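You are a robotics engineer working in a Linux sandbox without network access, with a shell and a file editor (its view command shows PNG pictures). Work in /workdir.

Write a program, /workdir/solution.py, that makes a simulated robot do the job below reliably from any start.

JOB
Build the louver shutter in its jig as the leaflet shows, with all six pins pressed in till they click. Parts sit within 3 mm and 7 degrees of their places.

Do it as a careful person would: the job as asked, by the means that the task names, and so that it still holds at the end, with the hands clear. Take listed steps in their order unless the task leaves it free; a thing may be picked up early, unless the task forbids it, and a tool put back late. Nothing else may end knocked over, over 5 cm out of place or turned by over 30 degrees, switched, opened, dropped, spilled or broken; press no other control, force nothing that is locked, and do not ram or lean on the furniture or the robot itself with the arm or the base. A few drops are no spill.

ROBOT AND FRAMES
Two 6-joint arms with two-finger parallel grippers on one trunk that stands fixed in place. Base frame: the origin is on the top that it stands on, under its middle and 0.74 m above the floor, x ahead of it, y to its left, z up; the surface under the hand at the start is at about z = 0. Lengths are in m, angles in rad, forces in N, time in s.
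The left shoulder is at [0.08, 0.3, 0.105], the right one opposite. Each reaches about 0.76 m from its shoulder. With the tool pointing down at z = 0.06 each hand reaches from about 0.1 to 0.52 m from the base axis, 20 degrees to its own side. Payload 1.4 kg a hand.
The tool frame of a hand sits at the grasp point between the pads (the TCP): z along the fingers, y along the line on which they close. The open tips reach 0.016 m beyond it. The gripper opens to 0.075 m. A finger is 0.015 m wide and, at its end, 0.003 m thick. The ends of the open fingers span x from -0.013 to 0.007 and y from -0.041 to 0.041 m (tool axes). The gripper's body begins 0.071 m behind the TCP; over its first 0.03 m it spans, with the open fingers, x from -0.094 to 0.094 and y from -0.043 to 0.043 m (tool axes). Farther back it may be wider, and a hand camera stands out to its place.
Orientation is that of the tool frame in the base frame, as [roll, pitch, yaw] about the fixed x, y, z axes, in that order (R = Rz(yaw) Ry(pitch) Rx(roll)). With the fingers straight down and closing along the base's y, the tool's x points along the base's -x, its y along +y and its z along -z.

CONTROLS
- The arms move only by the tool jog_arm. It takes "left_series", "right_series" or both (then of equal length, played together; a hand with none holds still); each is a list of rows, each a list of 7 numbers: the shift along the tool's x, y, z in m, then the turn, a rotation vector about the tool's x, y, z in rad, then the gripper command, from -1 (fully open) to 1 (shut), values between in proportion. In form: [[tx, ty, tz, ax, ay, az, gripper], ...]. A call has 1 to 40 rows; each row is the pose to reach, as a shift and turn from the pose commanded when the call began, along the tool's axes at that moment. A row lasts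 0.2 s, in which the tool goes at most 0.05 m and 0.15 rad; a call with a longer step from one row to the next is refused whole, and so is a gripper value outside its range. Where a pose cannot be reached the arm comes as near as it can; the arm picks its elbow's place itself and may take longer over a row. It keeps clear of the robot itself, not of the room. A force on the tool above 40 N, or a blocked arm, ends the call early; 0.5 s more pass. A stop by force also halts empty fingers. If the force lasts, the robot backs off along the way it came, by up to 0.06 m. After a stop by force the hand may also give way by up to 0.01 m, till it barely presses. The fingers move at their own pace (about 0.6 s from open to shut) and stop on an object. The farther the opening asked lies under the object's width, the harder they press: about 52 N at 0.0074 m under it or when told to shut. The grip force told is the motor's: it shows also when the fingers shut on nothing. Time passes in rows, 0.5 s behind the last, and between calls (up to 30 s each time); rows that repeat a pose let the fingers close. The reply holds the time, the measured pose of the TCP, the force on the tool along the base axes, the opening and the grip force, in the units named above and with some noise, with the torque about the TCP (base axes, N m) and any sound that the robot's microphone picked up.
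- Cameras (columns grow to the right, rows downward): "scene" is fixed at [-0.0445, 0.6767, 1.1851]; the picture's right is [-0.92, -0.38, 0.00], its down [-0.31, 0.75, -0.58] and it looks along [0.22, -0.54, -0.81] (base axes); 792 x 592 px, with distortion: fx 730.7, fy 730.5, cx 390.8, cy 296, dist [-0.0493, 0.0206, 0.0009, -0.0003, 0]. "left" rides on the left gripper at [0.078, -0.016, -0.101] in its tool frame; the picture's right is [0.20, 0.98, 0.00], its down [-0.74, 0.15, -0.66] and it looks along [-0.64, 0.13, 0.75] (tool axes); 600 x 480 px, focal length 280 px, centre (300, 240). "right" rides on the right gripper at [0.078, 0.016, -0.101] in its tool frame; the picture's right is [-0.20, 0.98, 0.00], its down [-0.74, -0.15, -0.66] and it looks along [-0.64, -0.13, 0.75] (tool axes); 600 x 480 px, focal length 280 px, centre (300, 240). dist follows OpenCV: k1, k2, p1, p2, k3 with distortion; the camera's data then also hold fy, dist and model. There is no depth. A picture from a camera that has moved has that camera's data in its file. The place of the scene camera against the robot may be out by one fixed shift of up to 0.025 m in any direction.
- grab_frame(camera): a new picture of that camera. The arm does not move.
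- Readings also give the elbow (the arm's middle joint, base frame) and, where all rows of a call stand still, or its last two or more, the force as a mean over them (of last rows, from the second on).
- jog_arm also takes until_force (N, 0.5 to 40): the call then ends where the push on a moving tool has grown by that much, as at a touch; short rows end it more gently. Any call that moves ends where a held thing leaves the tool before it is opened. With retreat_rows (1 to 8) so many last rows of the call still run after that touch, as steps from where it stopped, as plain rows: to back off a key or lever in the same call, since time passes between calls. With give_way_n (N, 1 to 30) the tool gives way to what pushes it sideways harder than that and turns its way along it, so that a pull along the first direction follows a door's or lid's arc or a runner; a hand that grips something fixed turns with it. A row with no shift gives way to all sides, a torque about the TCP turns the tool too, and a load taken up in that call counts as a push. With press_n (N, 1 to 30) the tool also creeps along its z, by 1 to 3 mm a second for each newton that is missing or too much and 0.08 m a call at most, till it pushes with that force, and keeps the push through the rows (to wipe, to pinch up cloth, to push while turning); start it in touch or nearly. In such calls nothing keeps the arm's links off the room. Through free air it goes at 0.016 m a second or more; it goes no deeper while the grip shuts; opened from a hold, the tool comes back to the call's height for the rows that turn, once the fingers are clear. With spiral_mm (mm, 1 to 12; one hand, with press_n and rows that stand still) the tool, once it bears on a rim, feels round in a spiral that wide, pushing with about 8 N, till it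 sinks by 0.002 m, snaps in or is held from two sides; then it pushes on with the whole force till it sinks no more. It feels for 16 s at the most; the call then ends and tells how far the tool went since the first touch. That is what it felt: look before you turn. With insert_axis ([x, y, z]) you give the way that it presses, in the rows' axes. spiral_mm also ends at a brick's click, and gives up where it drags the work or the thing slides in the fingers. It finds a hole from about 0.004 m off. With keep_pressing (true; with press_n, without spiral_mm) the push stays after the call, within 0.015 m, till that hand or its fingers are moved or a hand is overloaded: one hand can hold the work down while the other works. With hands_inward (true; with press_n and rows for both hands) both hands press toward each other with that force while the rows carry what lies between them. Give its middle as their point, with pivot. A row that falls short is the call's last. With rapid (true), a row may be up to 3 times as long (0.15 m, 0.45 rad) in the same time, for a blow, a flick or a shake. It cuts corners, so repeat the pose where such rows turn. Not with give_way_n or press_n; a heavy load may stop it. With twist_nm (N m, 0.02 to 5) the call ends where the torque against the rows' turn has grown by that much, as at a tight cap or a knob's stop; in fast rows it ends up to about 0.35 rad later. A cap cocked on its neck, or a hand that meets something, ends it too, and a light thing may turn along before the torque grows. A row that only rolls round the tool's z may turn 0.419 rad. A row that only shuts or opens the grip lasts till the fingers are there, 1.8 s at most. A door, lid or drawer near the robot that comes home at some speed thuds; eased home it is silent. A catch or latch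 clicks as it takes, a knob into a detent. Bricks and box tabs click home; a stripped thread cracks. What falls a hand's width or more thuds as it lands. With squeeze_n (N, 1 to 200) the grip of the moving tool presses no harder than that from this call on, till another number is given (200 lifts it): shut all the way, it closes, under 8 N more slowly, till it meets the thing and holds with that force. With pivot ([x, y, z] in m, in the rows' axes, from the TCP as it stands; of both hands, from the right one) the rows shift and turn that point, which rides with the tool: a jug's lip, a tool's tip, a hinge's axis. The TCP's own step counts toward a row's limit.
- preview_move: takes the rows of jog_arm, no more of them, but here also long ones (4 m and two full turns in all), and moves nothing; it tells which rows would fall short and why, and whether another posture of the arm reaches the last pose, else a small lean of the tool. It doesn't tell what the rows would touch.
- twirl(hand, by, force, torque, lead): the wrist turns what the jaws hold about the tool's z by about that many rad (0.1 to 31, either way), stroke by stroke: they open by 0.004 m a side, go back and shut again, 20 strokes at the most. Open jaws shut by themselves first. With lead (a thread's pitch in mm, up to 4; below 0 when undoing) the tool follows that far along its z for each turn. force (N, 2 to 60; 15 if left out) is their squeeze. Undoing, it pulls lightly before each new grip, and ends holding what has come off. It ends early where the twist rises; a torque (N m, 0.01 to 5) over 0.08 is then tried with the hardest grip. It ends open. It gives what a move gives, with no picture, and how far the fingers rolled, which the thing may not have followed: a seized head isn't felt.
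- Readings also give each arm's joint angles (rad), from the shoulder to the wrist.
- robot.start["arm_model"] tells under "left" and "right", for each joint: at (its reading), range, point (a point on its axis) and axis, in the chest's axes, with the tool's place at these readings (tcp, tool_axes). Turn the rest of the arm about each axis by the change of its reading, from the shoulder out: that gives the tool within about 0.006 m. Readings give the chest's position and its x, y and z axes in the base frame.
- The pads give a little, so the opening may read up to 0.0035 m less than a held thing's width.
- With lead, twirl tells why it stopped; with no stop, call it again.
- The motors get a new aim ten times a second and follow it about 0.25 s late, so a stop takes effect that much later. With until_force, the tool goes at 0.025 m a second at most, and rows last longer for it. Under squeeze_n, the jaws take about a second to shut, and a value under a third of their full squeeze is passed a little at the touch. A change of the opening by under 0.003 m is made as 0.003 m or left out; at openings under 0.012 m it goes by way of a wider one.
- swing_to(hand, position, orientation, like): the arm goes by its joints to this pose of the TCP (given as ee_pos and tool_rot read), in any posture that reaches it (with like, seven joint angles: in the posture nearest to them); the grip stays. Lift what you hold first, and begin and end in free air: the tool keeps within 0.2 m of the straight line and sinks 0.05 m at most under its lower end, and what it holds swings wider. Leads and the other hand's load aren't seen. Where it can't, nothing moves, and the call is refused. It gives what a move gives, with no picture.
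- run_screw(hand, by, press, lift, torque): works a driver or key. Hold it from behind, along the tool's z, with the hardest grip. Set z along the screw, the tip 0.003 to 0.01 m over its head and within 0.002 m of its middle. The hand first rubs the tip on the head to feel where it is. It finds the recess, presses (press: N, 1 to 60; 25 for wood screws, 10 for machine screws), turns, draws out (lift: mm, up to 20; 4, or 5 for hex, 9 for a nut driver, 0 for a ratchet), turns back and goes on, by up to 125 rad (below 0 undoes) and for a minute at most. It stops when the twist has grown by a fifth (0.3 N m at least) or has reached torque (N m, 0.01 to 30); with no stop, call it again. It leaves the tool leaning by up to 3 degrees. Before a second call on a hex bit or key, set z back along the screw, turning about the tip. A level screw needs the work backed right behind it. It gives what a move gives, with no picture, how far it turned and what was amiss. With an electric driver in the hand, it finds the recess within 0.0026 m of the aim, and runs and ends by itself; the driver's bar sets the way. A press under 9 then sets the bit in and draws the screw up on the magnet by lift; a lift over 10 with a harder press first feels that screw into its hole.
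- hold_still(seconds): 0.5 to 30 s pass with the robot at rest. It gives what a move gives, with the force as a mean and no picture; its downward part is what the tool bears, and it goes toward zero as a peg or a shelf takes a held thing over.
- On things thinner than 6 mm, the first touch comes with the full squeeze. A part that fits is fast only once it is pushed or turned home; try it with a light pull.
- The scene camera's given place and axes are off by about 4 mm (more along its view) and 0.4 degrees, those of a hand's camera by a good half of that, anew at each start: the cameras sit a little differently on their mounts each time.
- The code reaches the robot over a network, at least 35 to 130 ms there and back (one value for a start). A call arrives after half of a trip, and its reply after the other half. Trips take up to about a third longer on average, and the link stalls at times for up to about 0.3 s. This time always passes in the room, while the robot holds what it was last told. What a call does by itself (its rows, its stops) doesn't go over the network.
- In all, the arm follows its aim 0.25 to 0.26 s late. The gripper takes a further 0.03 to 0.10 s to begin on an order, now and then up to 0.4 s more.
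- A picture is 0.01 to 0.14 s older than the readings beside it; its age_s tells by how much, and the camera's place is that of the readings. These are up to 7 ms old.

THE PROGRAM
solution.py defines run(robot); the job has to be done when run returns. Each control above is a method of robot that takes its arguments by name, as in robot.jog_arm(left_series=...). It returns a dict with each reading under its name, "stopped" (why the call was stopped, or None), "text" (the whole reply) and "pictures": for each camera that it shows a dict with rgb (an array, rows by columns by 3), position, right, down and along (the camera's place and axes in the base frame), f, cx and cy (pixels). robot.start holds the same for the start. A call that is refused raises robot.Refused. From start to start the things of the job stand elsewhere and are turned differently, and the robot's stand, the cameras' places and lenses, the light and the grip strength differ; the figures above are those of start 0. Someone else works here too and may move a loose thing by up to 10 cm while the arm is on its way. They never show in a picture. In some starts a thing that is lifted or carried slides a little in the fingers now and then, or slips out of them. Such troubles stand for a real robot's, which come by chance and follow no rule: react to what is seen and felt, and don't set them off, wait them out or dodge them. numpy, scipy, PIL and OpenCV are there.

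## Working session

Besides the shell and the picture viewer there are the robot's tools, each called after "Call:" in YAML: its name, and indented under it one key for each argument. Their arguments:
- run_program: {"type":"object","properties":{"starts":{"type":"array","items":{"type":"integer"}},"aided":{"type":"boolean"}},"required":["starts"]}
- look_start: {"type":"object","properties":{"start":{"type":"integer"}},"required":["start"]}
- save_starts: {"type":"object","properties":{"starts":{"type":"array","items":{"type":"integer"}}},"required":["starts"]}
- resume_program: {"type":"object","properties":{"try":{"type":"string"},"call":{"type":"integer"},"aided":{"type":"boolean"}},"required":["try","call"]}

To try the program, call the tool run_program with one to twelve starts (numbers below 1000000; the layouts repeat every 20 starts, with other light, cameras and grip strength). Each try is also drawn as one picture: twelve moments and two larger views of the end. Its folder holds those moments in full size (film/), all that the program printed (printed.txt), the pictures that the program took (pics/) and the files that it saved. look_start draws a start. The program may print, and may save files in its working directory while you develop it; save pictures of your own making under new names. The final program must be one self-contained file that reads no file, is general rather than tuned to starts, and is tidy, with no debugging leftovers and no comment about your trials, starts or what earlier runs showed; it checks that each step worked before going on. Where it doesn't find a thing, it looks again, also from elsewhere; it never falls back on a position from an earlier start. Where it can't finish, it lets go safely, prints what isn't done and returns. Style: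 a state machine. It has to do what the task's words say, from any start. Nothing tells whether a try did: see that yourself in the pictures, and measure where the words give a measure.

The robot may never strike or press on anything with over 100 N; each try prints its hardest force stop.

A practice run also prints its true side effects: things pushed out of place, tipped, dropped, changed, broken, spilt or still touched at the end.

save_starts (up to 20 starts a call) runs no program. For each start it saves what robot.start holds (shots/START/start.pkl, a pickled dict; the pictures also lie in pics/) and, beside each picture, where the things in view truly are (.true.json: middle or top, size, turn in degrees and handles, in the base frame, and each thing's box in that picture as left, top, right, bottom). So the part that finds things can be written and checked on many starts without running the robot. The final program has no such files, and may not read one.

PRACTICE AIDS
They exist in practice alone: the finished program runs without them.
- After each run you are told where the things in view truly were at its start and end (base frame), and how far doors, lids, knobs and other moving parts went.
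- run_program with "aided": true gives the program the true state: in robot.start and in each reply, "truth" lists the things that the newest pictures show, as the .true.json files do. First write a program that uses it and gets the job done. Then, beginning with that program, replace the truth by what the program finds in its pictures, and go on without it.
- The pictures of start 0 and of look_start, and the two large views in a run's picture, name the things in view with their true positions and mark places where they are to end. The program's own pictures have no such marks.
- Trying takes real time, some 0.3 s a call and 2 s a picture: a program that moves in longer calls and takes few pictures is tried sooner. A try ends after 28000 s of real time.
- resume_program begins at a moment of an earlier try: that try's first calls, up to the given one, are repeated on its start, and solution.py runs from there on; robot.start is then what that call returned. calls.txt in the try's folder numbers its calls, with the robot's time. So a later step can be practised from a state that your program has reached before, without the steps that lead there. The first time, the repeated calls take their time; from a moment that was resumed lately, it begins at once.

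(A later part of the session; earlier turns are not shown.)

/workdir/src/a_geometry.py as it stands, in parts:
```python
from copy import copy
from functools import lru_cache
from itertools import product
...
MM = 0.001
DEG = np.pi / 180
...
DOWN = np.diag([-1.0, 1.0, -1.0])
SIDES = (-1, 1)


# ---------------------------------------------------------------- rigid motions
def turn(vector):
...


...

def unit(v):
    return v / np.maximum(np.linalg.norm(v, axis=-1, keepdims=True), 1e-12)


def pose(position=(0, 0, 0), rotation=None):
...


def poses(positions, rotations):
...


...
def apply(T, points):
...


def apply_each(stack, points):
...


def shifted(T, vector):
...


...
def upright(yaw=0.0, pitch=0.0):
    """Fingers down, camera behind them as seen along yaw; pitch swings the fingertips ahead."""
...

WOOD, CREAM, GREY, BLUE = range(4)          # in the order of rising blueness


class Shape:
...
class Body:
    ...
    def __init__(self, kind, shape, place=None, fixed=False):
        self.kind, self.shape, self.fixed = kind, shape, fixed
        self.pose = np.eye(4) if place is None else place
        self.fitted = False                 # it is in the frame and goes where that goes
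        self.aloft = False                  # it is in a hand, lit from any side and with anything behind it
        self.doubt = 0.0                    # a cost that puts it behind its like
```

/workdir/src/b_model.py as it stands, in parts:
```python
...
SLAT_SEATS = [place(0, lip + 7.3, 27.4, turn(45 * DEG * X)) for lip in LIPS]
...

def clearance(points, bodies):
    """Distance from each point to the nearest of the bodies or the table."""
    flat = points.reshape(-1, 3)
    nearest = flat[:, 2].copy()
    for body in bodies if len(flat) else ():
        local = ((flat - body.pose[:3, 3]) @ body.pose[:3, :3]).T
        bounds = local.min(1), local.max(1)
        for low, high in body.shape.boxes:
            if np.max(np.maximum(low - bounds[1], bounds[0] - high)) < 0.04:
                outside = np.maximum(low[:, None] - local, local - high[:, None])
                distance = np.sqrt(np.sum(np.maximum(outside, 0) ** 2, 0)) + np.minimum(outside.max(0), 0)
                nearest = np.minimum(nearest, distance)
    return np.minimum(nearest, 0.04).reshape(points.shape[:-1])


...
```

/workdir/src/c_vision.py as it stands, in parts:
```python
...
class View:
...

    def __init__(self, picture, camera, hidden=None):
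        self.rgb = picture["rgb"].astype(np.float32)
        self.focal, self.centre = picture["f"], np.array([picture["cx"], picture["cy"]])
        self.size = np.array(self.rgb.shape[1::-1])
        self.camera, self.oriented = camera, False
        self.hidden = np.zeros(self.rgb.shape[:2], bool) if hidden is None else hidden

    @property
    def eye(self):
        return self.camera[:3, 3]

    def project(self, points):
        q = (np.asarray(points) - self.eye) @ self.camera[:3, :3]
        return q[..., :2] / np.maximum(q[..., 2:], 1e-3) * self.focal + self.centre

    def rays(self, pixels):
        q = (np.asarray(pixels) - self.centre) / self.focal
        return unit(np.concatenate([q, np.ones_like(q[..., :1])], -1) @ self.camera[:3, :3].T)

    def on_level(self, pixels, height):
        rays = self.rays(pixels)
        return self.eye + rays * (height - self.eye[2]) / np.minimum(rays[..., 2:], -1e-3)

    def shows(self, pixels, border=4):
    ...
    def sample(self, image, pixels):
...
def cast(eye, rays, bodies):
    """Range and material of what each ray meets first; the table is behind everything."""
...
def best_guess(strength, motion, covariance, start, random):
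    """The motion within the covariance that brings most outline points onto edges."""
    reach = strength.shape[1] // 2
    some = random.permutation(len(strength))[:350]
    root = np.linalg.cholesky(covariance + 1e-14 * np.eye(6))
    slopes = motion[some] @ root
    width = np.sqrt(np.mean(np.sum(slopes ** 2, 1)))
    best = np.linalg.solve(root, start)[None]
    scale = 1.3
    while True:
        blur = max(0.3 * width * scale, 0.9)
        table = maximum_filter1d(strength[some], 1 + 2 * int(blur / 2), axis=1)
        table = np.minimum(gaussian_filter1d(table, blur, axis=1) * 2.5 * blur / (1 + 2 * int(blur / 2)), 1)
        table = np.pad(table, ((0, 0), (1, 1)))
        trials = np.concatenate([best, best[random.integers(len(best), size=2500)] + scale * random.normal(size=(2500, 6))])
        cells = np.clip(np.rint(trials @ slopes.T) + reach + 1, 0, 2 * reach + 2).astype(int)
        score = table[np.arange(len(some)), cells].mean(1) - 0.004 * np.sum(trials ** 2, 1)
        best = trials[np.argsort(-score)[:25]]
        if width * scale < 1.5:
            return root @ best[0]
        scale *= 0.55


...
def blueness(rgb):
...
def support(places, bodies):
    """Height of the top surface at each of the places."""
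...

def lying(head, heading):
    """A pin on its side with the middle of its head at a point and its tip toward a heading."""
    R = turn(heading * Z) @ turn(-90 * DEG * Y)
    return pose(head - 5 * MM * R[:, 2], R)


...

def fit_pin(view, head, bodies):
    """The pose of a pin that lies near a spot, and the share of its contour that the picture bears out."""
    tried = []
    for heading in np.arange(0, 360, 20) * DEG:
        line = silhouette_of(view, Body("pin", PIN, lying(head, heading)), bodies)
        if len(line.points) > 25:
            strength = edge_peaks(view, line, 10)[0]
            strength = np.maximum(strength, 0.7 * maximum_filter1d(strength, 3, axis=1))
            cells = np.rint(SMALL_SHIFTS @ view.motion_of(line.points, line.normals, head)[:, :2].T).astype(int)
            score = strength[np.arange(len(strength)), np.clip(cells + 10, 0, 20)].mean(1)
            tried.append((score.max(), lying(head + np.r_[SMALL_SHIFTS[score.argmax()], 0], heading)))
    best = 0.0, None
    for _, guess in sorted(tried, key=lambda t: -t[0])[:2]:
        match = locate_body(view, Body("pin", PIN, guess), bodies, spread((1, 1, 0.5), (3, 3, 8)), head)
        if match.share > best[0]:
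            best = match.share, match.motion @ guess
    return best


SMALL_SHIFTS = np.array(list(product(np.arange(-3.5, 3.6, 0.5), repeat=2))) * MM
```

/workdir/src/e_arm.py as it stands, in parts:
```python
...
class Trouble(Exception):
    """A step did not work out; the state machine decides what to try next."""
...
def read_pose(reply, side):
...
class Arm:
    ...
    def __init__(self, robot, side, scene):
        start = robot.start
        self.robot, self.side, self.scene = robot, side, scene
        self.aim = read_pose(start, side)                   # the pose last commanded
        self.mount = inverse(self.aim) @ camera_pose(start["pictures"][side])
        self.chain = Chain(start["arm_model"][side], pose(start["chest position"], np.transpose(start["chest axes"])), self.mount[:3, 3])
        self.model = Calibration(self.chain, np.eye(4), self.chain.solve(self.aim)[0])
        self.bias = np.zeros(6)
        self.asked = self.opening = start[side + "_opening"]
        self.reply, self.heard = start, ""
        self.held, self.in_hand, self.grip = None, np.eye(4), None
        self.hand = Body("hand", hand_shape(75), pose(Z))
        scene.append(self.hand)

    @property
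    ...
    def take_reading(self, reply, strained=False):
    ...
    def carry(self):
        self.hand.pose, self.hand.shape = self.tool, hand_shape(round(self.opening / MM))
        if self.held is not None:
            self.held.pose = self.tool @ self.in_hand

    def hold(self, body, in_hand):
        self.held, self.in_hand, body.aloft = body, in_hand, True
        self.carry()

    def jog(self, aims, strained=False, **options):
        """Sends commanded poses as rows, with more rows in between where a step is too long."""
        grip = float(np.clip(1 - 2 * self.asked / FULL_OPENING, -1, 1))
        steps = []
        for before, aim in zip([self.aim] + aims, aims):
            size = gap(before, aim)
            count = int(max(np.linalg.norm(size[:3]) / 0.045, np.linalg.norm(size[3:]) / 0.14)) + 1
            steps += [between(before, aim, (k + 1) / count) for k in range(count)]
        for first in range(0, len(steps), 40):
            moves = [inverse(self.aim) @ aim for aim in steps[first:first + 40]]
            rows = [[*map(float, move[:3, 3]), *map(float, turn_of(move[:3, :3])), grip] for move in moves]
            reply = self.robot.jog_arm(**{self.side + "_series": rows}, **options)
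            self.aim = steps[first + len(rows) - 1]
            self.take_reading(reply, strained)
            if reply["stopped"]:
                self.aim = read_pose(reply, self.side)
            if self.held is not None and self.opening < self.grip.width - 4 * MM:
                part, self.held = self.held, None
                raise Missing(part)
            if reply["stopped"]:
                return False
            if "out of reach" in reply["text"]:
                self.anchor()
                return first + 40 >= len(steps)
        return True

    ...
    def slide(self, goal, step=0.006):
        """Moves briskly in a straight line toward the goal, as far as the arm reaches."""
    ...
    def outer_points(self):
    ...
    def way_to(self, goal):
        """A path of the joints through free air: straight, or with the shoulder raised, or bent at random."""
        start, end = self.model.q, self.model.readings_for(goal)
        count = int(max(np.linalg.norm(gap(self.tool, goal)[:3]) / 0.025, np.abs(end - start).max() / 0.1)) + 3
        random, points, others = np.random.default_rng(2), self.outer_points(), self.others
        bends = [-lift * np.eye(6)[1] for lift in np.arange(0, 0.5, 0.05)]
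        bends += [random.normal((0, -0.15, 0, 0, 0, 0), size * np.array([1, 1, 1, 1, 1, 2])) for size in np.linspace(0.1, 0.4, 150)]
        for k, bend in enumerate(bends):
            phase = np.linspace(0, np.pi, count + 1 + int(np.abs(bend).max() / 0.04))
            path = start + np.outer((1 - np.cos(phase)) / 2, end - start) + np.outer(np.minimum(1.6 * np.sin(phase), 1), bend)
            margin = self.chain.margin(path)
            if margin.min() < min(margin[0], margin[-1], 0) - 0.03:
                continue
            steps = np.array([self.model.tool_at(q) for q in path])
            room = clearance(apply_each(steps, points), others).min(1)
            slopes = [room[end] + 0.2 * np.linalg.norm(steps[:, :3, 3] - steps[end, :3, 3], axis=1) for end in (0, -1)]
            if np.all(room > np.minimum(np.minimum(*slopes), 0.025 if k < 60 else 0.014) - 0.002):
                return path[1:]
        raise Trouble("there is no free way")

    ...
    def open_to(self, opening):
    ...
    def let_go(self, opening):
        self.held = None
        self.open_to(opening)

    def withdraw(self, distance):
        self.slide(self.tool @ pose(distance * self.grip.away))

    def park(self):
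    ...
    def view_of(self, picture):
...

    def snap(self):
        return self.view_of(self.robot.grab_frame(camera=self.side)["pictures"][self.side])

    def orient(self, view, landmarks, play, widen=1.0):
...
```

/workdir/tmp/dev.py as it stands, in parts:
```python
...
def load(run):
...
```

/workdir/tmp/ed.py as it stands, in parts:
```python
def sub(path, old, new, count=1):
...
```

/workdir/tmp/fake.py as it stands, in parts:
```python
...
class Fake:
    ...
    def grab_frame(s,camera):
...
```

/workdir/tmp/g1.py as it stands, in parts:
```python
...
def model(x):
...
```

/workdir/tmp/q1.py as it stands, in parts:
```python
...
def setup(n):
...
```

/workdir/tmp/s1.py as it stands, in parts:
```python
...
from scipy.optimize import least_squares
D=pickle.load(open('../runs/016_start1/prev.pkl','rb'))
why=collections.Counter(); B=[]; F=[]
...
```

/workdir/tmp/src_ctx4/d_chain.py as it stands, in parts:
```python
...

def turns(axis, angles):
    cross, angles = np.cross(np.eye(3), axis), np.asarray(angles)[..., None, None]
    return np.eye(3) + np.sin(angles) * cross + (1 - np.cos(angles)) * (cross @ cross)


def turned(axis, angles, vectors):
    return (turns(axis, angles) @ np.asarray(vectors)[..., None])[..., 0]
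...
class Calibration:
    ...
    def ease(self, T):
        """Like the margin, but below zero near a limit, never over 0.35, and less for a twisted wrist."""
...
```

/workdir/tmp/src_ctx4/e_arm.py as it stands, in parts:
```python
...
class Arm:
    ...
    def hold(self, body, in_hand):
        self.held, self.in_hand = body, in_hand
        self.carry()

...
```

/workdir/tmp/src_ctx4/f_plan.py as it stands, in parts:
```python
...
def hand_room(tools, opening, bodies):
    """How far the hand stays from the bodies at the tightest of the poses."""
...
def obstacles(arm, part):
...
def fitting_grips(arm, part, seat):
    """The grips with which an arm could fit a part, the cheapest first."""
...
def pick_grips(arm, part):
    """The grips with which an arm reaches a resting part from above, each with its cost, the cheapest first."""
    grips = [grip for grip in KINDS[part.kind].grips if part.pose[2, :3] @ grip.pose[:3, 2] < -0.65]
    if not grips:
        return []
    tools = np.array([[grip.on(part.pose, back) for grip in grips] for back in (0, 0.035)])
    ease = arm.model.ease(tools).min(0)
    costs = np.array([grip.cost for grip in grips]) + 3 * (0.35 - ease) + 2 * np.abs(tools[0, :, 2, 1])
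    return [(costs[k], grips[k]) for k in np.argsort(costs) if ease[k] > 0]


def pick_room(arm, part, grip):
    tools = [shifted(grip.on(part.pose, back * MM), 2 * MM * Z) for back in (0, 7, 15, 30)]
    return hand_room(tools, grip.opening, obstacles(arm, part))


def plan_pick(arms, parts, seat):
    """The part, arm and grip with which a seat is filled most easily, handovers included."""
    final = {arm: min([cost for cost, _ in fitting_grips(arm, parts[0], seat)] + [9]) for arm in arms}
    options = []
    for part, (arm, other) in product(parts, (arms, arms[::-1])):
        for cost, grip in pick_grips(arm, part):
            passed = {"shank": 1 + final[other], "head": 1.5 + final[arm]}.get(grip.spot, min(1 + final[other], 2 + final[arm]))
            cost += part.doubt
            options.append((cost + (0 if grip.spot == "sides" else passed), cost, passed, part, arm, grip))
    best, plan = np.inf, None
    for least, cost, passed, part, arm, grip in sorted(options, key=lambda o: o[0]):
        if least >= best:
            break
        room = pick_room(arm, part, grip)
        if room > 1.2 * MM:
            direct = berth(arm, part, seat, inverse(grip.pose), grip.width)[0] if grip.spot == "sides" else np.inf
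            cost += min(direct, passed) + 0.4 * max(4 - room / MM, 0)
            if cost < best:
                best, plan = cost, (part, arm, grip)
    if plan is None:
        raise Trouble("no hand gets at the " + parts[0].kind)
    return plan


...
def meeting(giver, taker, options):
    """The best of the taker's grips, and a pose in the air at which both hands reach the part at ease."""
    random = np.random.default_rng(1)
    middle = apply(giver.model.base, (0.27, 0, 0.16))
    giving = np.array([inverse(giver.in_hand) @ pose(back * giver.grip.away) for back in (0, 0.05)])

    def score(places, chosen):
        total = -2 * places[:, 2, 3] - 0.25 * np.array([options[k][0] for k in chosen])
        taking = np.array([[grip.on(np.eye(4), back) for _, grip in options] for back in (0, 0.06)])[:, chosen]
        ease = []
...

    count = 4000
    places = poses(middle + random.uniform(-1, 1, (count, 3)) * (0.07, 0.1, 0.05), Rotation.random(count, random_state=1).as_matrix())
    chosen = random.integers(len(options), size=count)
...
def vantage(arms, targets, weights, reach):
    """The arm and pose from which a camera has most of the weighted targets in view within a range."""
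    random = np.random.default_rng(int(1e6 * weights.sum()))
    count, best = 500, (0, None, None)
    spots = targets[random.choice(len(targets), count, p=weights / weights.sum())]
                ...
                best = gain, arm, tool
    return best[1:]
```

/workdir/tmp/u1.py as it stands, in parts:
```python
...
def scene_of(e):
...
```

```bash
cd /workdir; cat tmp/q1.py; cat tmp/u1.py; grep -h "FETCH\|plan\|HAND_OVER\|OFF" runs/020_start3/log.txt | head -60 | cut -c1-120
```

```text
from dev import *
class R: pass
def setup(n):
    r=R(); r.start=pickle.load(open(f'../shots/{n}/start.pkl','rb')); S=kit(); arms=[Arm(r,h,S) for h in ('left','right')]
    y0={0:-.055,7:-.005,6:.095}.get(n,.045)
    for a in arms: a.model=Calibration(a.chain,pose((-0.284,-y0,0)),a.model.q); a.carry()
    return r,S,arms
if __name__=='__main__':
  for n in (0,6):
    r,S,arms=setup(n)
    jobs=[('rail',RAIL_SEAT)]+[('slat',s) for s in SLAT_SEATS]+[('strip',s) for s in STRIP_SEATS]+[('pin',s) for s in PIN_SEATS]
    for kind,seat in jobs:
        if kind=='pin' and not any(b.kind=='pin' for b in S):
            rg=np.random.default_rng(n)
            for p in [(.015,-.223),(.084,-.218),(-.056,-.48),(.2,-.415),(.255,-.35),(.1,-.33)]: S.append(Body('pin',PIN,lying(np.r_[p,support(np.array([p]),S)[0]+.0075],rg.uniform(0,6.3))))
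        parts=[b for b in S if b.kind==kind and not b.fitted]; t=time.time()
        if kind!='pin': parts=parts[:1]
        part,arm,grip=plan_pick(arms,parts,seat); T=grip.on(part.pose)
        out='%s %s %s c%.2f at %s z%s room %.1f (%.1fs)'%(kind,arm.side,grip.spot,grip.cost,(T[:3,3]*1e3).round(),T[:3,2].round(2),pick_room(arm,part,grip)*1e3,time.time()-t)
        for _ in range(4):
            arm.held,arm.in_hand,arm.grip=part,inverse(grip.pose),grip
            c,H=berth(arm,part,seat,arm.in_hand,grip.width)
            if H is not None: out+=' | fit %.2f short %.0f'%(c,shortfall(arm,part,seat,H,grip.width)*1e3); arm.held=None; break
            other=arms[1-arms.index(arm)]; t=time.time(); plan=plan_pass(arm,other,seat)
            if plan is None: out+=' NO PASS'; arm.held=None; break
            g,P=plan; out+='\n     -> %s %s c%.2f at %s zg%s zt%s room %.1f ease %.2f %.2f (%.1fs)'%(other.side,g.spot,g.cost,(P[:3,3]*1e3).round(),grip.on(P)[:3,2].round(1),g.on(P)[:3,2].round(1),room_between_hands(arm,g)*1e3,arm.model.ease(grip.on(P)),other.model.ease(g.on(P)),time.time()-t)
            arm.held=None; arm,grip=other,g
        part.pose=seat; part.fitted=True; print(out)
from dev import *
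# replays held/taken plank matches: tight against wide
def scene_of(e):
    rgb=cv2.imread(e['file'])[:,:,::-1]
    v=View(dict(rgb=rgb,f=e['f'],cx=300.,cy=240.),e['mount']); v.hidden=hand_mask(v,e['opening']); v.camera=e['camera'].copy()
    S=[]
    for k,p,f in e['scene']:
        if k=='hand' and np.linalg.norm(p[:3,3]-e['tool'][:3,3])<1e-4: continue
        S.append(Body(k,hand_shape(4) if k=='hand' else SHAPES[k],p,f))
    return v,S
if __name__=='__main__':
  ims=[]
  for run in sys.argv[2:]:
    LOG,V=load(run)
    for n,e in V.items():
        if not (e['tag'].startswith(('hand_over','check<','pick_up')) and 'file' in e): continue
        v,S=scene_of(e); T=e['tool']; P=min([b for b in S if b.kind in('slat','rail')],key=lambda b:np.linalg.norm(b.pose[:3,3]-T[:3,3])); P.aloft=True
        O=[b for b in S if b is not P]; held=e['opening']<0.006 or P.kind=='rail'
        if sys.argv[1]!=('held' if held else 'take'): continue
        t=time.time(); R=T[:3,:3]
        if held: ms=[locate_body(v,P,O,spread(*c,R),T[:3,3]) for c in (((1.5,.3,.8),(.3,1,.3)),((9,.3,4),(.3,6,.3)))]
        else: ms=[locate_body(v,P,O,spread(*c,R)) for c in ((1.5,.7),(6,2))]
        out=''
        for m in ms:
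            g=gap(P.pose,m.motion@P.pose); out+=' | %3d %.2f %5.1f %s'%(m.count,m.share,m.merit,' '.join('%5.1f'%x for x in md(np.r_[g[:3]@R,g[3:]@R])))
        print(run[-2:],n,e['tag'][:12].ljust(12),P.kind,out,'%.1fs'%(time.time()-t),'  <<' if ms[1].merit>ms[0].merit+6 else '')
26 FETCH t=45 cpu=4 middle rail 
26   plan left sides 0.28 [162.0 320.0 34.8] [0.00 0.20 -0.98]
41   OFF middle rail [-0.4 -0.0 -0.3 0.3 0.1 0.0]
41 FETCH t=79 cpu=5 slat 1 
41   plan left sides 0.00 [0.0 250.0 27.5] [0.00 0.00 -1.00]
47 HAND_OVER t=92 cpu=6 slat 1 
47   plan sides 0.28 [35.2 -3.3 173.1] [0.09 1.00 -0.01]
74   OFF slat 1 [-0.2 0.8 -0.1 1.0 0.0 -0.2]
74 FETCH t=168 cpu=7 slat 2 
74   plan left sides 0.00 [0.0 290.0 27.5] [0.00 0.00 -1.00]
81 HAND_OVER t=185 cpu=8 slat 2 
81   plan sides 0.12 [-7.6 -42.0 158.0] [0.03 1.00 0.00]
105   OFF slat 2 [-0.5 1.1 0.2 1.5 0.1 -0.2]
105 FETCH t=253 cpu=9 slat 3 
105   plan left sides 0.12 [0.0 330.0 27.5] [0.10 0.00 -1.00]
112 HAND_OVER t=270 cpu=10 slat 3 
112   plan sides 0.12 [9.7 -18.4 161.6] [0.03 1.00 -0.04]
119 FETCH t=280 cpu=11 slat 3 
119   plan left sides 0.12 [0.0 370.0 27.5] [0.10 0.00 -1.00]
125 HAND_OVER t=296 cpu=11 slat 3 
125   plan sides 0.12 [7.1 -62.7 209.9] [0.05 1.00 -0.01]
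155   OFF slat 3 [0.5 0.9 -0.1 1.5 0.1 -0.2]
155 FETCH t=379 cpu=13 slat 4 
155   plan left sides 0.12 [0.0 410.0 27.5] [0.10 0.00 -1.00]
162 HAND_OVER t=396 cpu=13 slat 4 
162   plan sides 0.12 [46.6 -16.9 151.3] [-0.04 1.00 0.02]
189   OFF slat 4 [0.3 0.7 -0.5 1.7 0.2 -0.3]
189 FETCH t=470 cpu=14 slat 5 
189   plan right sides 0.00 [0.0 -250.0 27.5] [0.00 0.00 -1.00]
210   OFF slat 5 [0.3 1.3 0.5 1.7 -0.0 -0.2]
210 FETCH t=523 cpu=16 slat 6 
210   plan right sides 0.00 [0.0 -290.0 27.5] [0.00 0.00 -1.00]
228   OFF slat 6 [-0.1 0.7 0.1 1.0 -0.0 -0.2]
228 FETCH t=568 cpu=17 slat 7 
228   plan right sides 0.00 [0.0 -330.0 27.5] [0.00 0.00 -1.00]
249   OFF slat 7 [0.1 1.0 0.1 1.5 0.0 -0.2]
249 FETCH t=621 cpu=18 slat 8 
249   plan right sides 0.00 [0.0 -370.0 27.5] [0.00 0.00 -1.00]
267   OFF slat 8 [0.3 1.0 0.3 1.3 0.0 -0.2]
267 FETCH t=665 cpu=19 slat 9 
267   plan right sides 0.00 [0.0 -410.0 27.5] [0.00 0.00 -1.00]
285   OFF slat 9 [0.3 1.3 0.3 1.7 0.1 -0.2]
```

```bash
cd /workdir/tmp; export OMP_NUM_THREADS=1; cat > q2.py <<'E'
from q1 import *
for n in (0,7,1,6):
    r,S,arms=setup(n); part=[b for b in S if b.kind=='slat'][0]
    for a in arms: print(n,a.side,[('%.2f'%min([c for c,_ in fitting_grips(a,part,s)]+[9])) for s in SLAT_SEATS])
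E
python q2.py
```

```text
0 left ['9.00', '9.00', '9.00', '9.00', '9.00', '9.00', '9.00', '9.00', '9.00', '9.00']
0 right ['0.10', '0.09', '0.09', '0.08', '0.07', '0.04', '0.03', '0.02', '0.19', '0.87']
7 left ['9.00', '9.00', '9.00', '9.00', '9.00', '9.00', '9.00', '9.00', '9.00', '9.00']
7 right ['0.11', '0.10', '0.10', '0.09', '0.09', '0.06', '0.05', '0.04', '0.03', '0.53']
1 left ['2.35', '3.09', '9.00', '9.00', '9.00', '9.00', '9.00', '9.00', '9.00', '9.00']
1 right ['0.12', '0.11', '0.11', '0.10', '0.10', '0.08', '0.07', '0.07', '0.06', '0.55']
6 left ['1.71', '2.01', '2.34', '3.08', '9.00', '9.00', '9.00', '9.00', '9.00', '9.00']
6 right ['0.12', '0.12', '0.12', '0.11', '0.11', '0.09', '0.09', '0.08', '0.07', '0.57']
```

```bash
cd /workdir/tmp; export OMP_NUM_THREADS=1; cat > c1.py <<'E'
from u1 import *
for run in ('020_start0','020_start10','020_start4','020_start6','020_start7','016_start1','016_start2'):
    LOG,V=load(run); rows=[]
    for n,e in list(V.items())[:12]:
        v,S=scene_of(e)
        px=np.stack(np.meshgrid(np.arange(1,600,3),np.arange(1,480,3)),-1).astype(float)
        reach,mat=cast(v.eye,v.rays(px.reshape(-1,2)),S); mat=mat.reshape(160,200); reach=reach.reshape(160,200)
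        tone=np.log(v.sample(v.rgb,px)+8); ok=v.shows(px)&(reach<0.35)
        f=np.stack([tone[...,2]-tone[...,0],tone[...,1]-(tone[...,2]+tone[...,0])/2,tone.mean(2)],-1)
        r=[]
        for m in range(4):
            k=(cv2.erode((mat==m).astype(np.uint8),np.ones((2,2)))>0)&ok
            r.append(np.r_[np.median(f[k],0),np.subtract(*np.percentile(f[k],[84,16],axis=0))/2] if k.sum()>40 else np.full(6,np.nan))
        rows.append(r)
    rows=np.array(rows); d=rows[:,:,:3]-rows[:,:1,:3]
    print(run,'wood',np.nanmean(rows[:,0],0))
    for m in (1,2,3): print('   ',m,'minus wood',np.nanmean(d[:,m],0),'sd',np.nanstd(d[:,m],0),'within',np.nanmean(rows[:,m,3:],0))
E
python c1.py 2>&1 | grep -v Warn
```

```text
020_start0 wood [-0.814  0.104  4.556  0.065  0.021  0.349]
    1 minus wood [ 0.422 -0.063  0.376] sd [0.101 0.009 0.338] within [0.116 0.015 0.403]
    2 minus wood [ 0.55  -0.063  0.32 ] sd [0.032 0.005 0.148] within [0.011 0.007 0.041]
    3 minus wood [ 0.994 -0.2    0.126] sd [0.039 0.006 0.195] within [0.087 0.014 0.314]
020_start10 wood [-0.811  0.108  4.605  0.081  0.021  0.373]
    1 minus wood [ 0.419 -0.065  0.367] sd [0.103 0.011 0.306] within [0.133 0.019 0.376]
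    2 minus wood [ 0.536 -0.066  0.236] sd [0.043 0.007 0.238] within [0.016 0.009 0.052]
    3 minus wood [ 0.999 -0.202  0.184] sd [0.025 0.004 0.22 ] within [0.109 0.014 0.36 ]
020_start4 wood [-0.812  0.102  4.566  0.07   0.022  0.357]
    1 minus wood [ 0.407 -0.063  0.344] sd [0.101 0.012 0.291] within [0.122 0.017 0.38 ]
    2 minus wood [ 0.541 -0.064  0.264] sd [0.039 0.007 0.181] within [0.015 0.009 0.049]
    3 minus wood [ 1.008 -0.203  0.174] sd [0.032 0.006 0.206] within [0.102 0.014 0.339]
020_start6 wood [-0.787  0.109  4.659  0.079  0.019  0.367]
    1 minus wood [ 0.357 -0.057  0.16 ] sd [0.099 0.012 0.238] within [0.118 0.016 0.399]
    2 minus wood [ 0.524 -0.06   0.154] sd [0.055 0.01  0.254] within [0.02  0.009 0.086]
    3 minus wood [ 1.002 -0.201  0.128] sd [0.026 0.006 0.218] within [0.099 0.013 0.361]
020_start7 wood [-0.809  0.106  4.593  0.077  0.02   0.347]
    1 minus wood [ 0.413 -0.063  0.396] sd [0.106 0.014 0.303] within [0.103 0.018 0.391]
    2 minus wood [ 0.549 -0.063  0.347] sd [0.042 0.007 0.237] within [0.012 0.008 0.044]
    3 minus wood [ 1.008 -0.202  0.155] sd [0.037 0.006 0.166] within [0.084 0.014 0.282]
Traceback (most recent call last):
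  File "/workdir/tmp/c1.py", line 3, in <module>
    LOG,V=load(run); rows=[]
          ~~~~^^^^^
  File "/workdir/tmp/dev.py", line 19, in load
    d=sorted(glob.glob(f'/workdir/runs/{run}*/log.pkl'))[-1]; L=pickle.load(open(d,'rb'))
      ~~~~~~~~~~~~~~~~~~~~~~~~~~~~~~~~~~~~~~~~~~~~~~~~~~^^^^
IndexError: list index out of range
```

```bash
cd /workdir; cp -r src tmp/src_ctx5; cat > tmp/e1.py <<'E'
from ed import sub
# geometry
sub('src/a_geometry.py', 'from copy import copy\n', 'from contextlib import contextmanager\nfrom copy import copy\n')
sub('src/a_geometry.py', 'SIDES = (-1, 1)\n', 'SIDES = (-1, 1)\nRANDOM = np.random.default_rng(0)\n')
sub('src/a_geometry.py', '''        self.doubt = 0.0                    # a cost that puts it behind its like
''', '''        self.rest = self.pose               # where it last lay
        self.doubt = 0.0                    # a cost that puts it behind its like
        self.leeway = 0.0                   # how much closer than usual the fingers may come to its neighbours
''')
sub('src/a_geometry.py', '''def unit(v):''', '''def turns(axis, angles):
    cross, angles = np.cross(np.eye(3), axis), np.asarray(angles)[..., None, None]
    return np.eye(3) + np.sin(angles) * cross + (1 - np.cos(angles)) * (cross @ cross)


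def unit(v):''')
sub('src/d_chain.py', '''def turns(axis, angles):
    cross, angles = np.cross(np.eye(3), axis), np.asarray(angles)[..., None, None]
    return np.eye(3) + np.sin(angles) * cross + (1 - np.cos(angles)) * (cross @ cross)


''', '')
sub('src/a_geometry.py', '''    @property
    def points(self):''', '''    @property
    def filling(self):
        """Points all through the shape's bounds, in the order of its length."""
        spans = zip(self.boxes.min((0, 1)), self.boxes.max((0, 1)), (24, 3, 3))
        return np.array(list(product(*(np.linspace(*span) for span in spans))))

    @property
    def points(self):''')
sub('src/a_geometry.py', '''WOOD, CREAM, GREY, BLUE = range(4)          # in the order of rising blueness
''', '''WOOD, CREAM, GREY, BLUE = range(4)
TINTS = np.array([0, 0.42, 0.54, 1.0])      # how much bluer than the wood each material looks
''')
# vision
sub('src/c_vision.py', '''def lying(head, heading):''', '''def depths(stack, points, bodies):
    """How far under the top surface the points lie at each of the poses."""
    world = apply_each(stack, points)
    cells, index = np.unique(np.rint(world[..., :2] / 0.003).reshape(-1, 2) @ (1, 1j), return_inverse=True)
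    return support(0.003 * np.c_[cells.real, cells.imag], bodies)[index].reshape(world.shape[:2]) - world[..., 2]


def strange_pixels(view, bodies, material):
    """A picture at a third of the size: 1 where a material shows that the bodies don't account for, -1 where another does."""
    pixels = 3.0 * np.indices(view.size // 3).T
    reach, expected = (a.reshape(pixels.shape[:2]) for a in cast(view.eye, view.rays(pixels.reshape(-1, 2)), bodies))
    colour, shown = view.sample(cv2.blur(view.rgb, (3, 3)), pixels), view.shows(pixels) & (reach < 0.45)
    tint, light = blueness(colour), np.log(colour[..., 1] + 8)
    alike = np.abs(tint - np.median((tint - TINTS[expected])[shown]) - TINTS[material]) < 0.22
    table = shown & (expected == GREY)
    if material == CREAM and table.any():
        alike &= ~table | (light > np.median(light[table]) + 0.12)
    return (np.where(alike, expected != material, -1) * shown).astype(np.float32)


def plank_guesses(view, shape, bodies):
    """For each way that a plank may lie, the pose in which it best covers what is strange in a picture."""
    strange, points = strange_pixels(view, bodies, shape.material), shape.filling
    spots = view.on_level(3.0 * np.argwhere(cv2.erode(strange, np.ones((2, 2))) > 0)[:, ::-1], 0.03)[:, :2]
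    guesses = []
    for roll in (0, 90, 45, 135) if len(spots) > 20 else ():
        trials = np.c_[RANDOM.choice(spots, 1500), RANDOM.uniform(0, 2 * np.pi, 1500)]
        for size in (1, 0.5, 0.25, 0.12, 0):
            stack = poses(trials * (1, 1, 0), turns(Z, trials[:, 2]) @ turn(roll * DEG * X))
            stack[:, 2, 3] = depths(stack, points, bodies).reshape(len(stack), 2, -1).max(2).mean(1)
            cells = view.project(apply_each(stack, points * (1, 0.85, 0.85))).astype(np.float32) / 3
            score = cv2.remap(strange, cells, None, cv2.INTER_LINEAR).mean(1)
            best = trials[np.argsort(-score)[:20]]
            nudges = size * RANDOM.normal(size=(25, 20, 3, 1)) * np.array([[0.4 * points[-1, 0]], [0.008], [0.12]])
            trials = np.concatenate([best, *(best + (turns(Z, best[:, 2]) @ nudges)[..., 0])])
        guesses += [stack[score.argmax()]] if score.max() > 0.2 else []
    return guesses


def lying(head, heading):''')
s=open('/workdir/src/c_vision.py').read()
s=s.replace('''

SMALL_SHIFTS = np.array(list(product(np.arange(-3.5, 3.6, 0.5), repeat=2))) * MM
''','').replace('''def fit_pin(view''','''SMALL_SHIFTS = np.array(list(product(np.arange(-3.5, 3.6, 0.5), repeat=2))) * MM


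def fit_pin(view''')
open('/workdir/src/c_vision.py','w').write(s)
# arm
sub('src/e_arm.py', '''        self.held, self.in_hand, self.grip = None, np.eye(4), None
''', '''        self.held, self.in_hand, self.grip = None, np.eye(4), None
        self.play = 1.0                                     # how unsure the held part's place in the fingers is
        self.failures = []                                  # poses at which a pick came to nothing
''')
sub('src/e_arm.py', '''            self.held.pose = self.tool @ self.in_hand

''', '''            self.held.pose, self.held.aloft = self.tool @ self.in_hand, True

''')
sub('src/e_arm.py', "self.held, self.in_hand, body.aloft = body, in_hand, True", "self.held, self.in_hand = body, in_hand")
sub('src/e_arm.py', '''                self.aim = read_pose(reply, self.side)
            if self.held is not None and''', '''                self.aim = read_pose(reply, self.side)
                self.take_reading(self.robot.hold_still(seconds=0.8), strained)
            if self.held is not None and''')
sub('src/e_arm.py', "random, points, others = np.random.default_rng(2), self.outer_points(), self.others", "points, others = self.outer_points(), self.others")
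sub('src/e_arm.py', "bends += [random.normal(", "bends += [RANDOM.normal(")
sub('src/e_arm.py', '''        self.held = None
        self.open_to(opening)

    def withdraw(self, distance):
        self.slide(self.tool @ pose(distance * self.grip.away))
''', '''        if self.held is not None:
            self.held.aloft, self.held = False, None
        self.open_to(opening)

    def withdraw(self, distance):
        self.slide(self.tool @ pose(distance * self.grip.away))

    def rise(self, distance):
        self.slide(shifted(self.tool, distance * Z), step=0.005)

    @contextmanager
    def backing_off(self, distance):
        """Whatever goes wrong at close quarters, the hand first leaves the way it came."""
        try:
            yield
        except Trouble:
            self.withdraw(distance)
            raise
''')
sub('src/e_arm.py', '''    def snap(self):
        return self.view_of(self.robot.grab_frame(camera=self.side)["pictures"][self.side])
''', '''    def picture(self):
        return self.robot.grab_frame(camera=self.side)["pictures"][self.side]

    def snap(self):
        return self.view_of(self.picture())
''')
# plans
sub('src/f_plan.py', '''    costs = np.array([grip.cost for grip in grips]) + 3 * (0.35 - ease) + 2 * np.abs(tools[0, :, 2, 1])
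''', '''    costs = np.array([grip.cost for grip in grips]) + 3 * (0.35 - ease) + 2 * np.abs(tools[0, :, 2, 1])
    for failure in arm.failures:
        costs += np.exp(-np.sum(((tools[0] - failure)[:, :3] / (0.7, 0.7, 0.7, 0.03)) ** 2, (1, 2)))
''')
sub('src/f_plan.py', "    return hand_room(tools, grip.opening, obstacles(arm, part))\n", "    return hand_room(tools, grip.opening, obstacles(arm, part)) + part.leeway\n")
sub('src/f_plan.py', '''    """The part, arm and grip with which a seat is filled most easily, handovers included."""''',
 '''    """The part, arm and grip with which a seat is filled most easily, handovers included; planks go by their turn."""''')
sub('src/f_plan.py', "            cost += part.doubt\n", "            cost += part.doubt + (0 if part.kind == \"pin\" else 4 * parts.index(part))\n")
sub('src/f_plan.py', '''    if plan is None:
        raise Trouble("no hand gets at the " + parts[0].kind)
    return plan
''', '''    return plan
''')
sub('src/f_plan.py', "    random = np.random.default_rng(1)\n", "")
sub('src/f_plan.py', "    random = np.random.default_rng(int(1e6 * weights.sum()))\n", "")
s=open('/workdir/src/f_plan.py').read()
s=s.replace('Rotation.random(count, random_state=1)','Rotation.from_quat(RANDOM.normal(size=(count, 4)))').replace(' random.',' RANDOM.').replace('[random.','[RANDOM.')
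s=s.replace('''    return best[1:]
''','''    if best[1] is None:
        raise Trouble("no camera gets a view")
    return best[1:]


def resting_place(arm):
    """A pose of the tool at which what it holds lies level and free, away from the frame."""
    part, count = arm.held, 1500
    around, points = obstacles(arm, part), apply(arm.in_hand, part.shape.filling)
    spots = RANDOM.uniform((-0.16, -0.52, 0), (0.22, 0.52, 0), (count, 3))
    level = min((upright(0, pitch) for pitch in np.arange(-0.7, 0.9, 0.02)), key=lambda R: np.ptp(points @ R[2]))
    tools = poses(spots, turns(Z, RANDOM.uniform(-np.pi, np.pi, count)) @ level)
    thirds = depths(tools, points, around).reshape(count, 3, -1).max(2)
    tools[:, 2, 3] = thirds.max(1) + 1 * MM
    even = thirds.max(1) - thirds[:, [0, 2]].min(1) < 1.5 * MM
    outside = np.all(np.any(np.abs(apply_each(tools, points)[..., :2]) > (0.125, 0.21), axis=2), axis=1)
    tools = tools[even & outside & (arm.model.ease(tools) > 0.1)]
    others = [body for body in around if body.kind not in ("jig", "frame")]
    for least in (0.02, 0.005):
        for tool in tools[np.argsort(-arm.model.ease(tools))]:
            if clearance(apply(tool, points) + 0.03 * Z, around).min() > 0.02 and clearance(apply(tool, points), others, False).min() > least \\
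                    and hand_room([shifted(tool, 3 * MM * Z)], arm.grip.opening, around) > 2 * MM:
                return tool
    raise Trouble(f"there is no place to put the {part.kind} down")
''')
open('/workdir/src/f_plan.py','w').write(s)
sub('src/b_model.py', '''def clearance(points, bodies):
    """Distance from each point to the nearest of the bodies or the table."""
    flat = points.reshape(-1, 3)
    nearest = flat[:, 2].copy()
''', '''def clearance(points, bodies, table=True):
    """Distance from each point to the nearest of the bodies or the table."""
    flat = points.reshape(-1, 3)
    nearest = flat[:, 2] + (0 if table else 1)
''')
E
cd tmp && python e1.py; grep -n "random" ../src/f_plan.py ../src/e_arm.py
```

```text
../src/e_arm.py:163:        """A path of the joints through free air: straight, or with the shoulder raised, or bent at random."""
```

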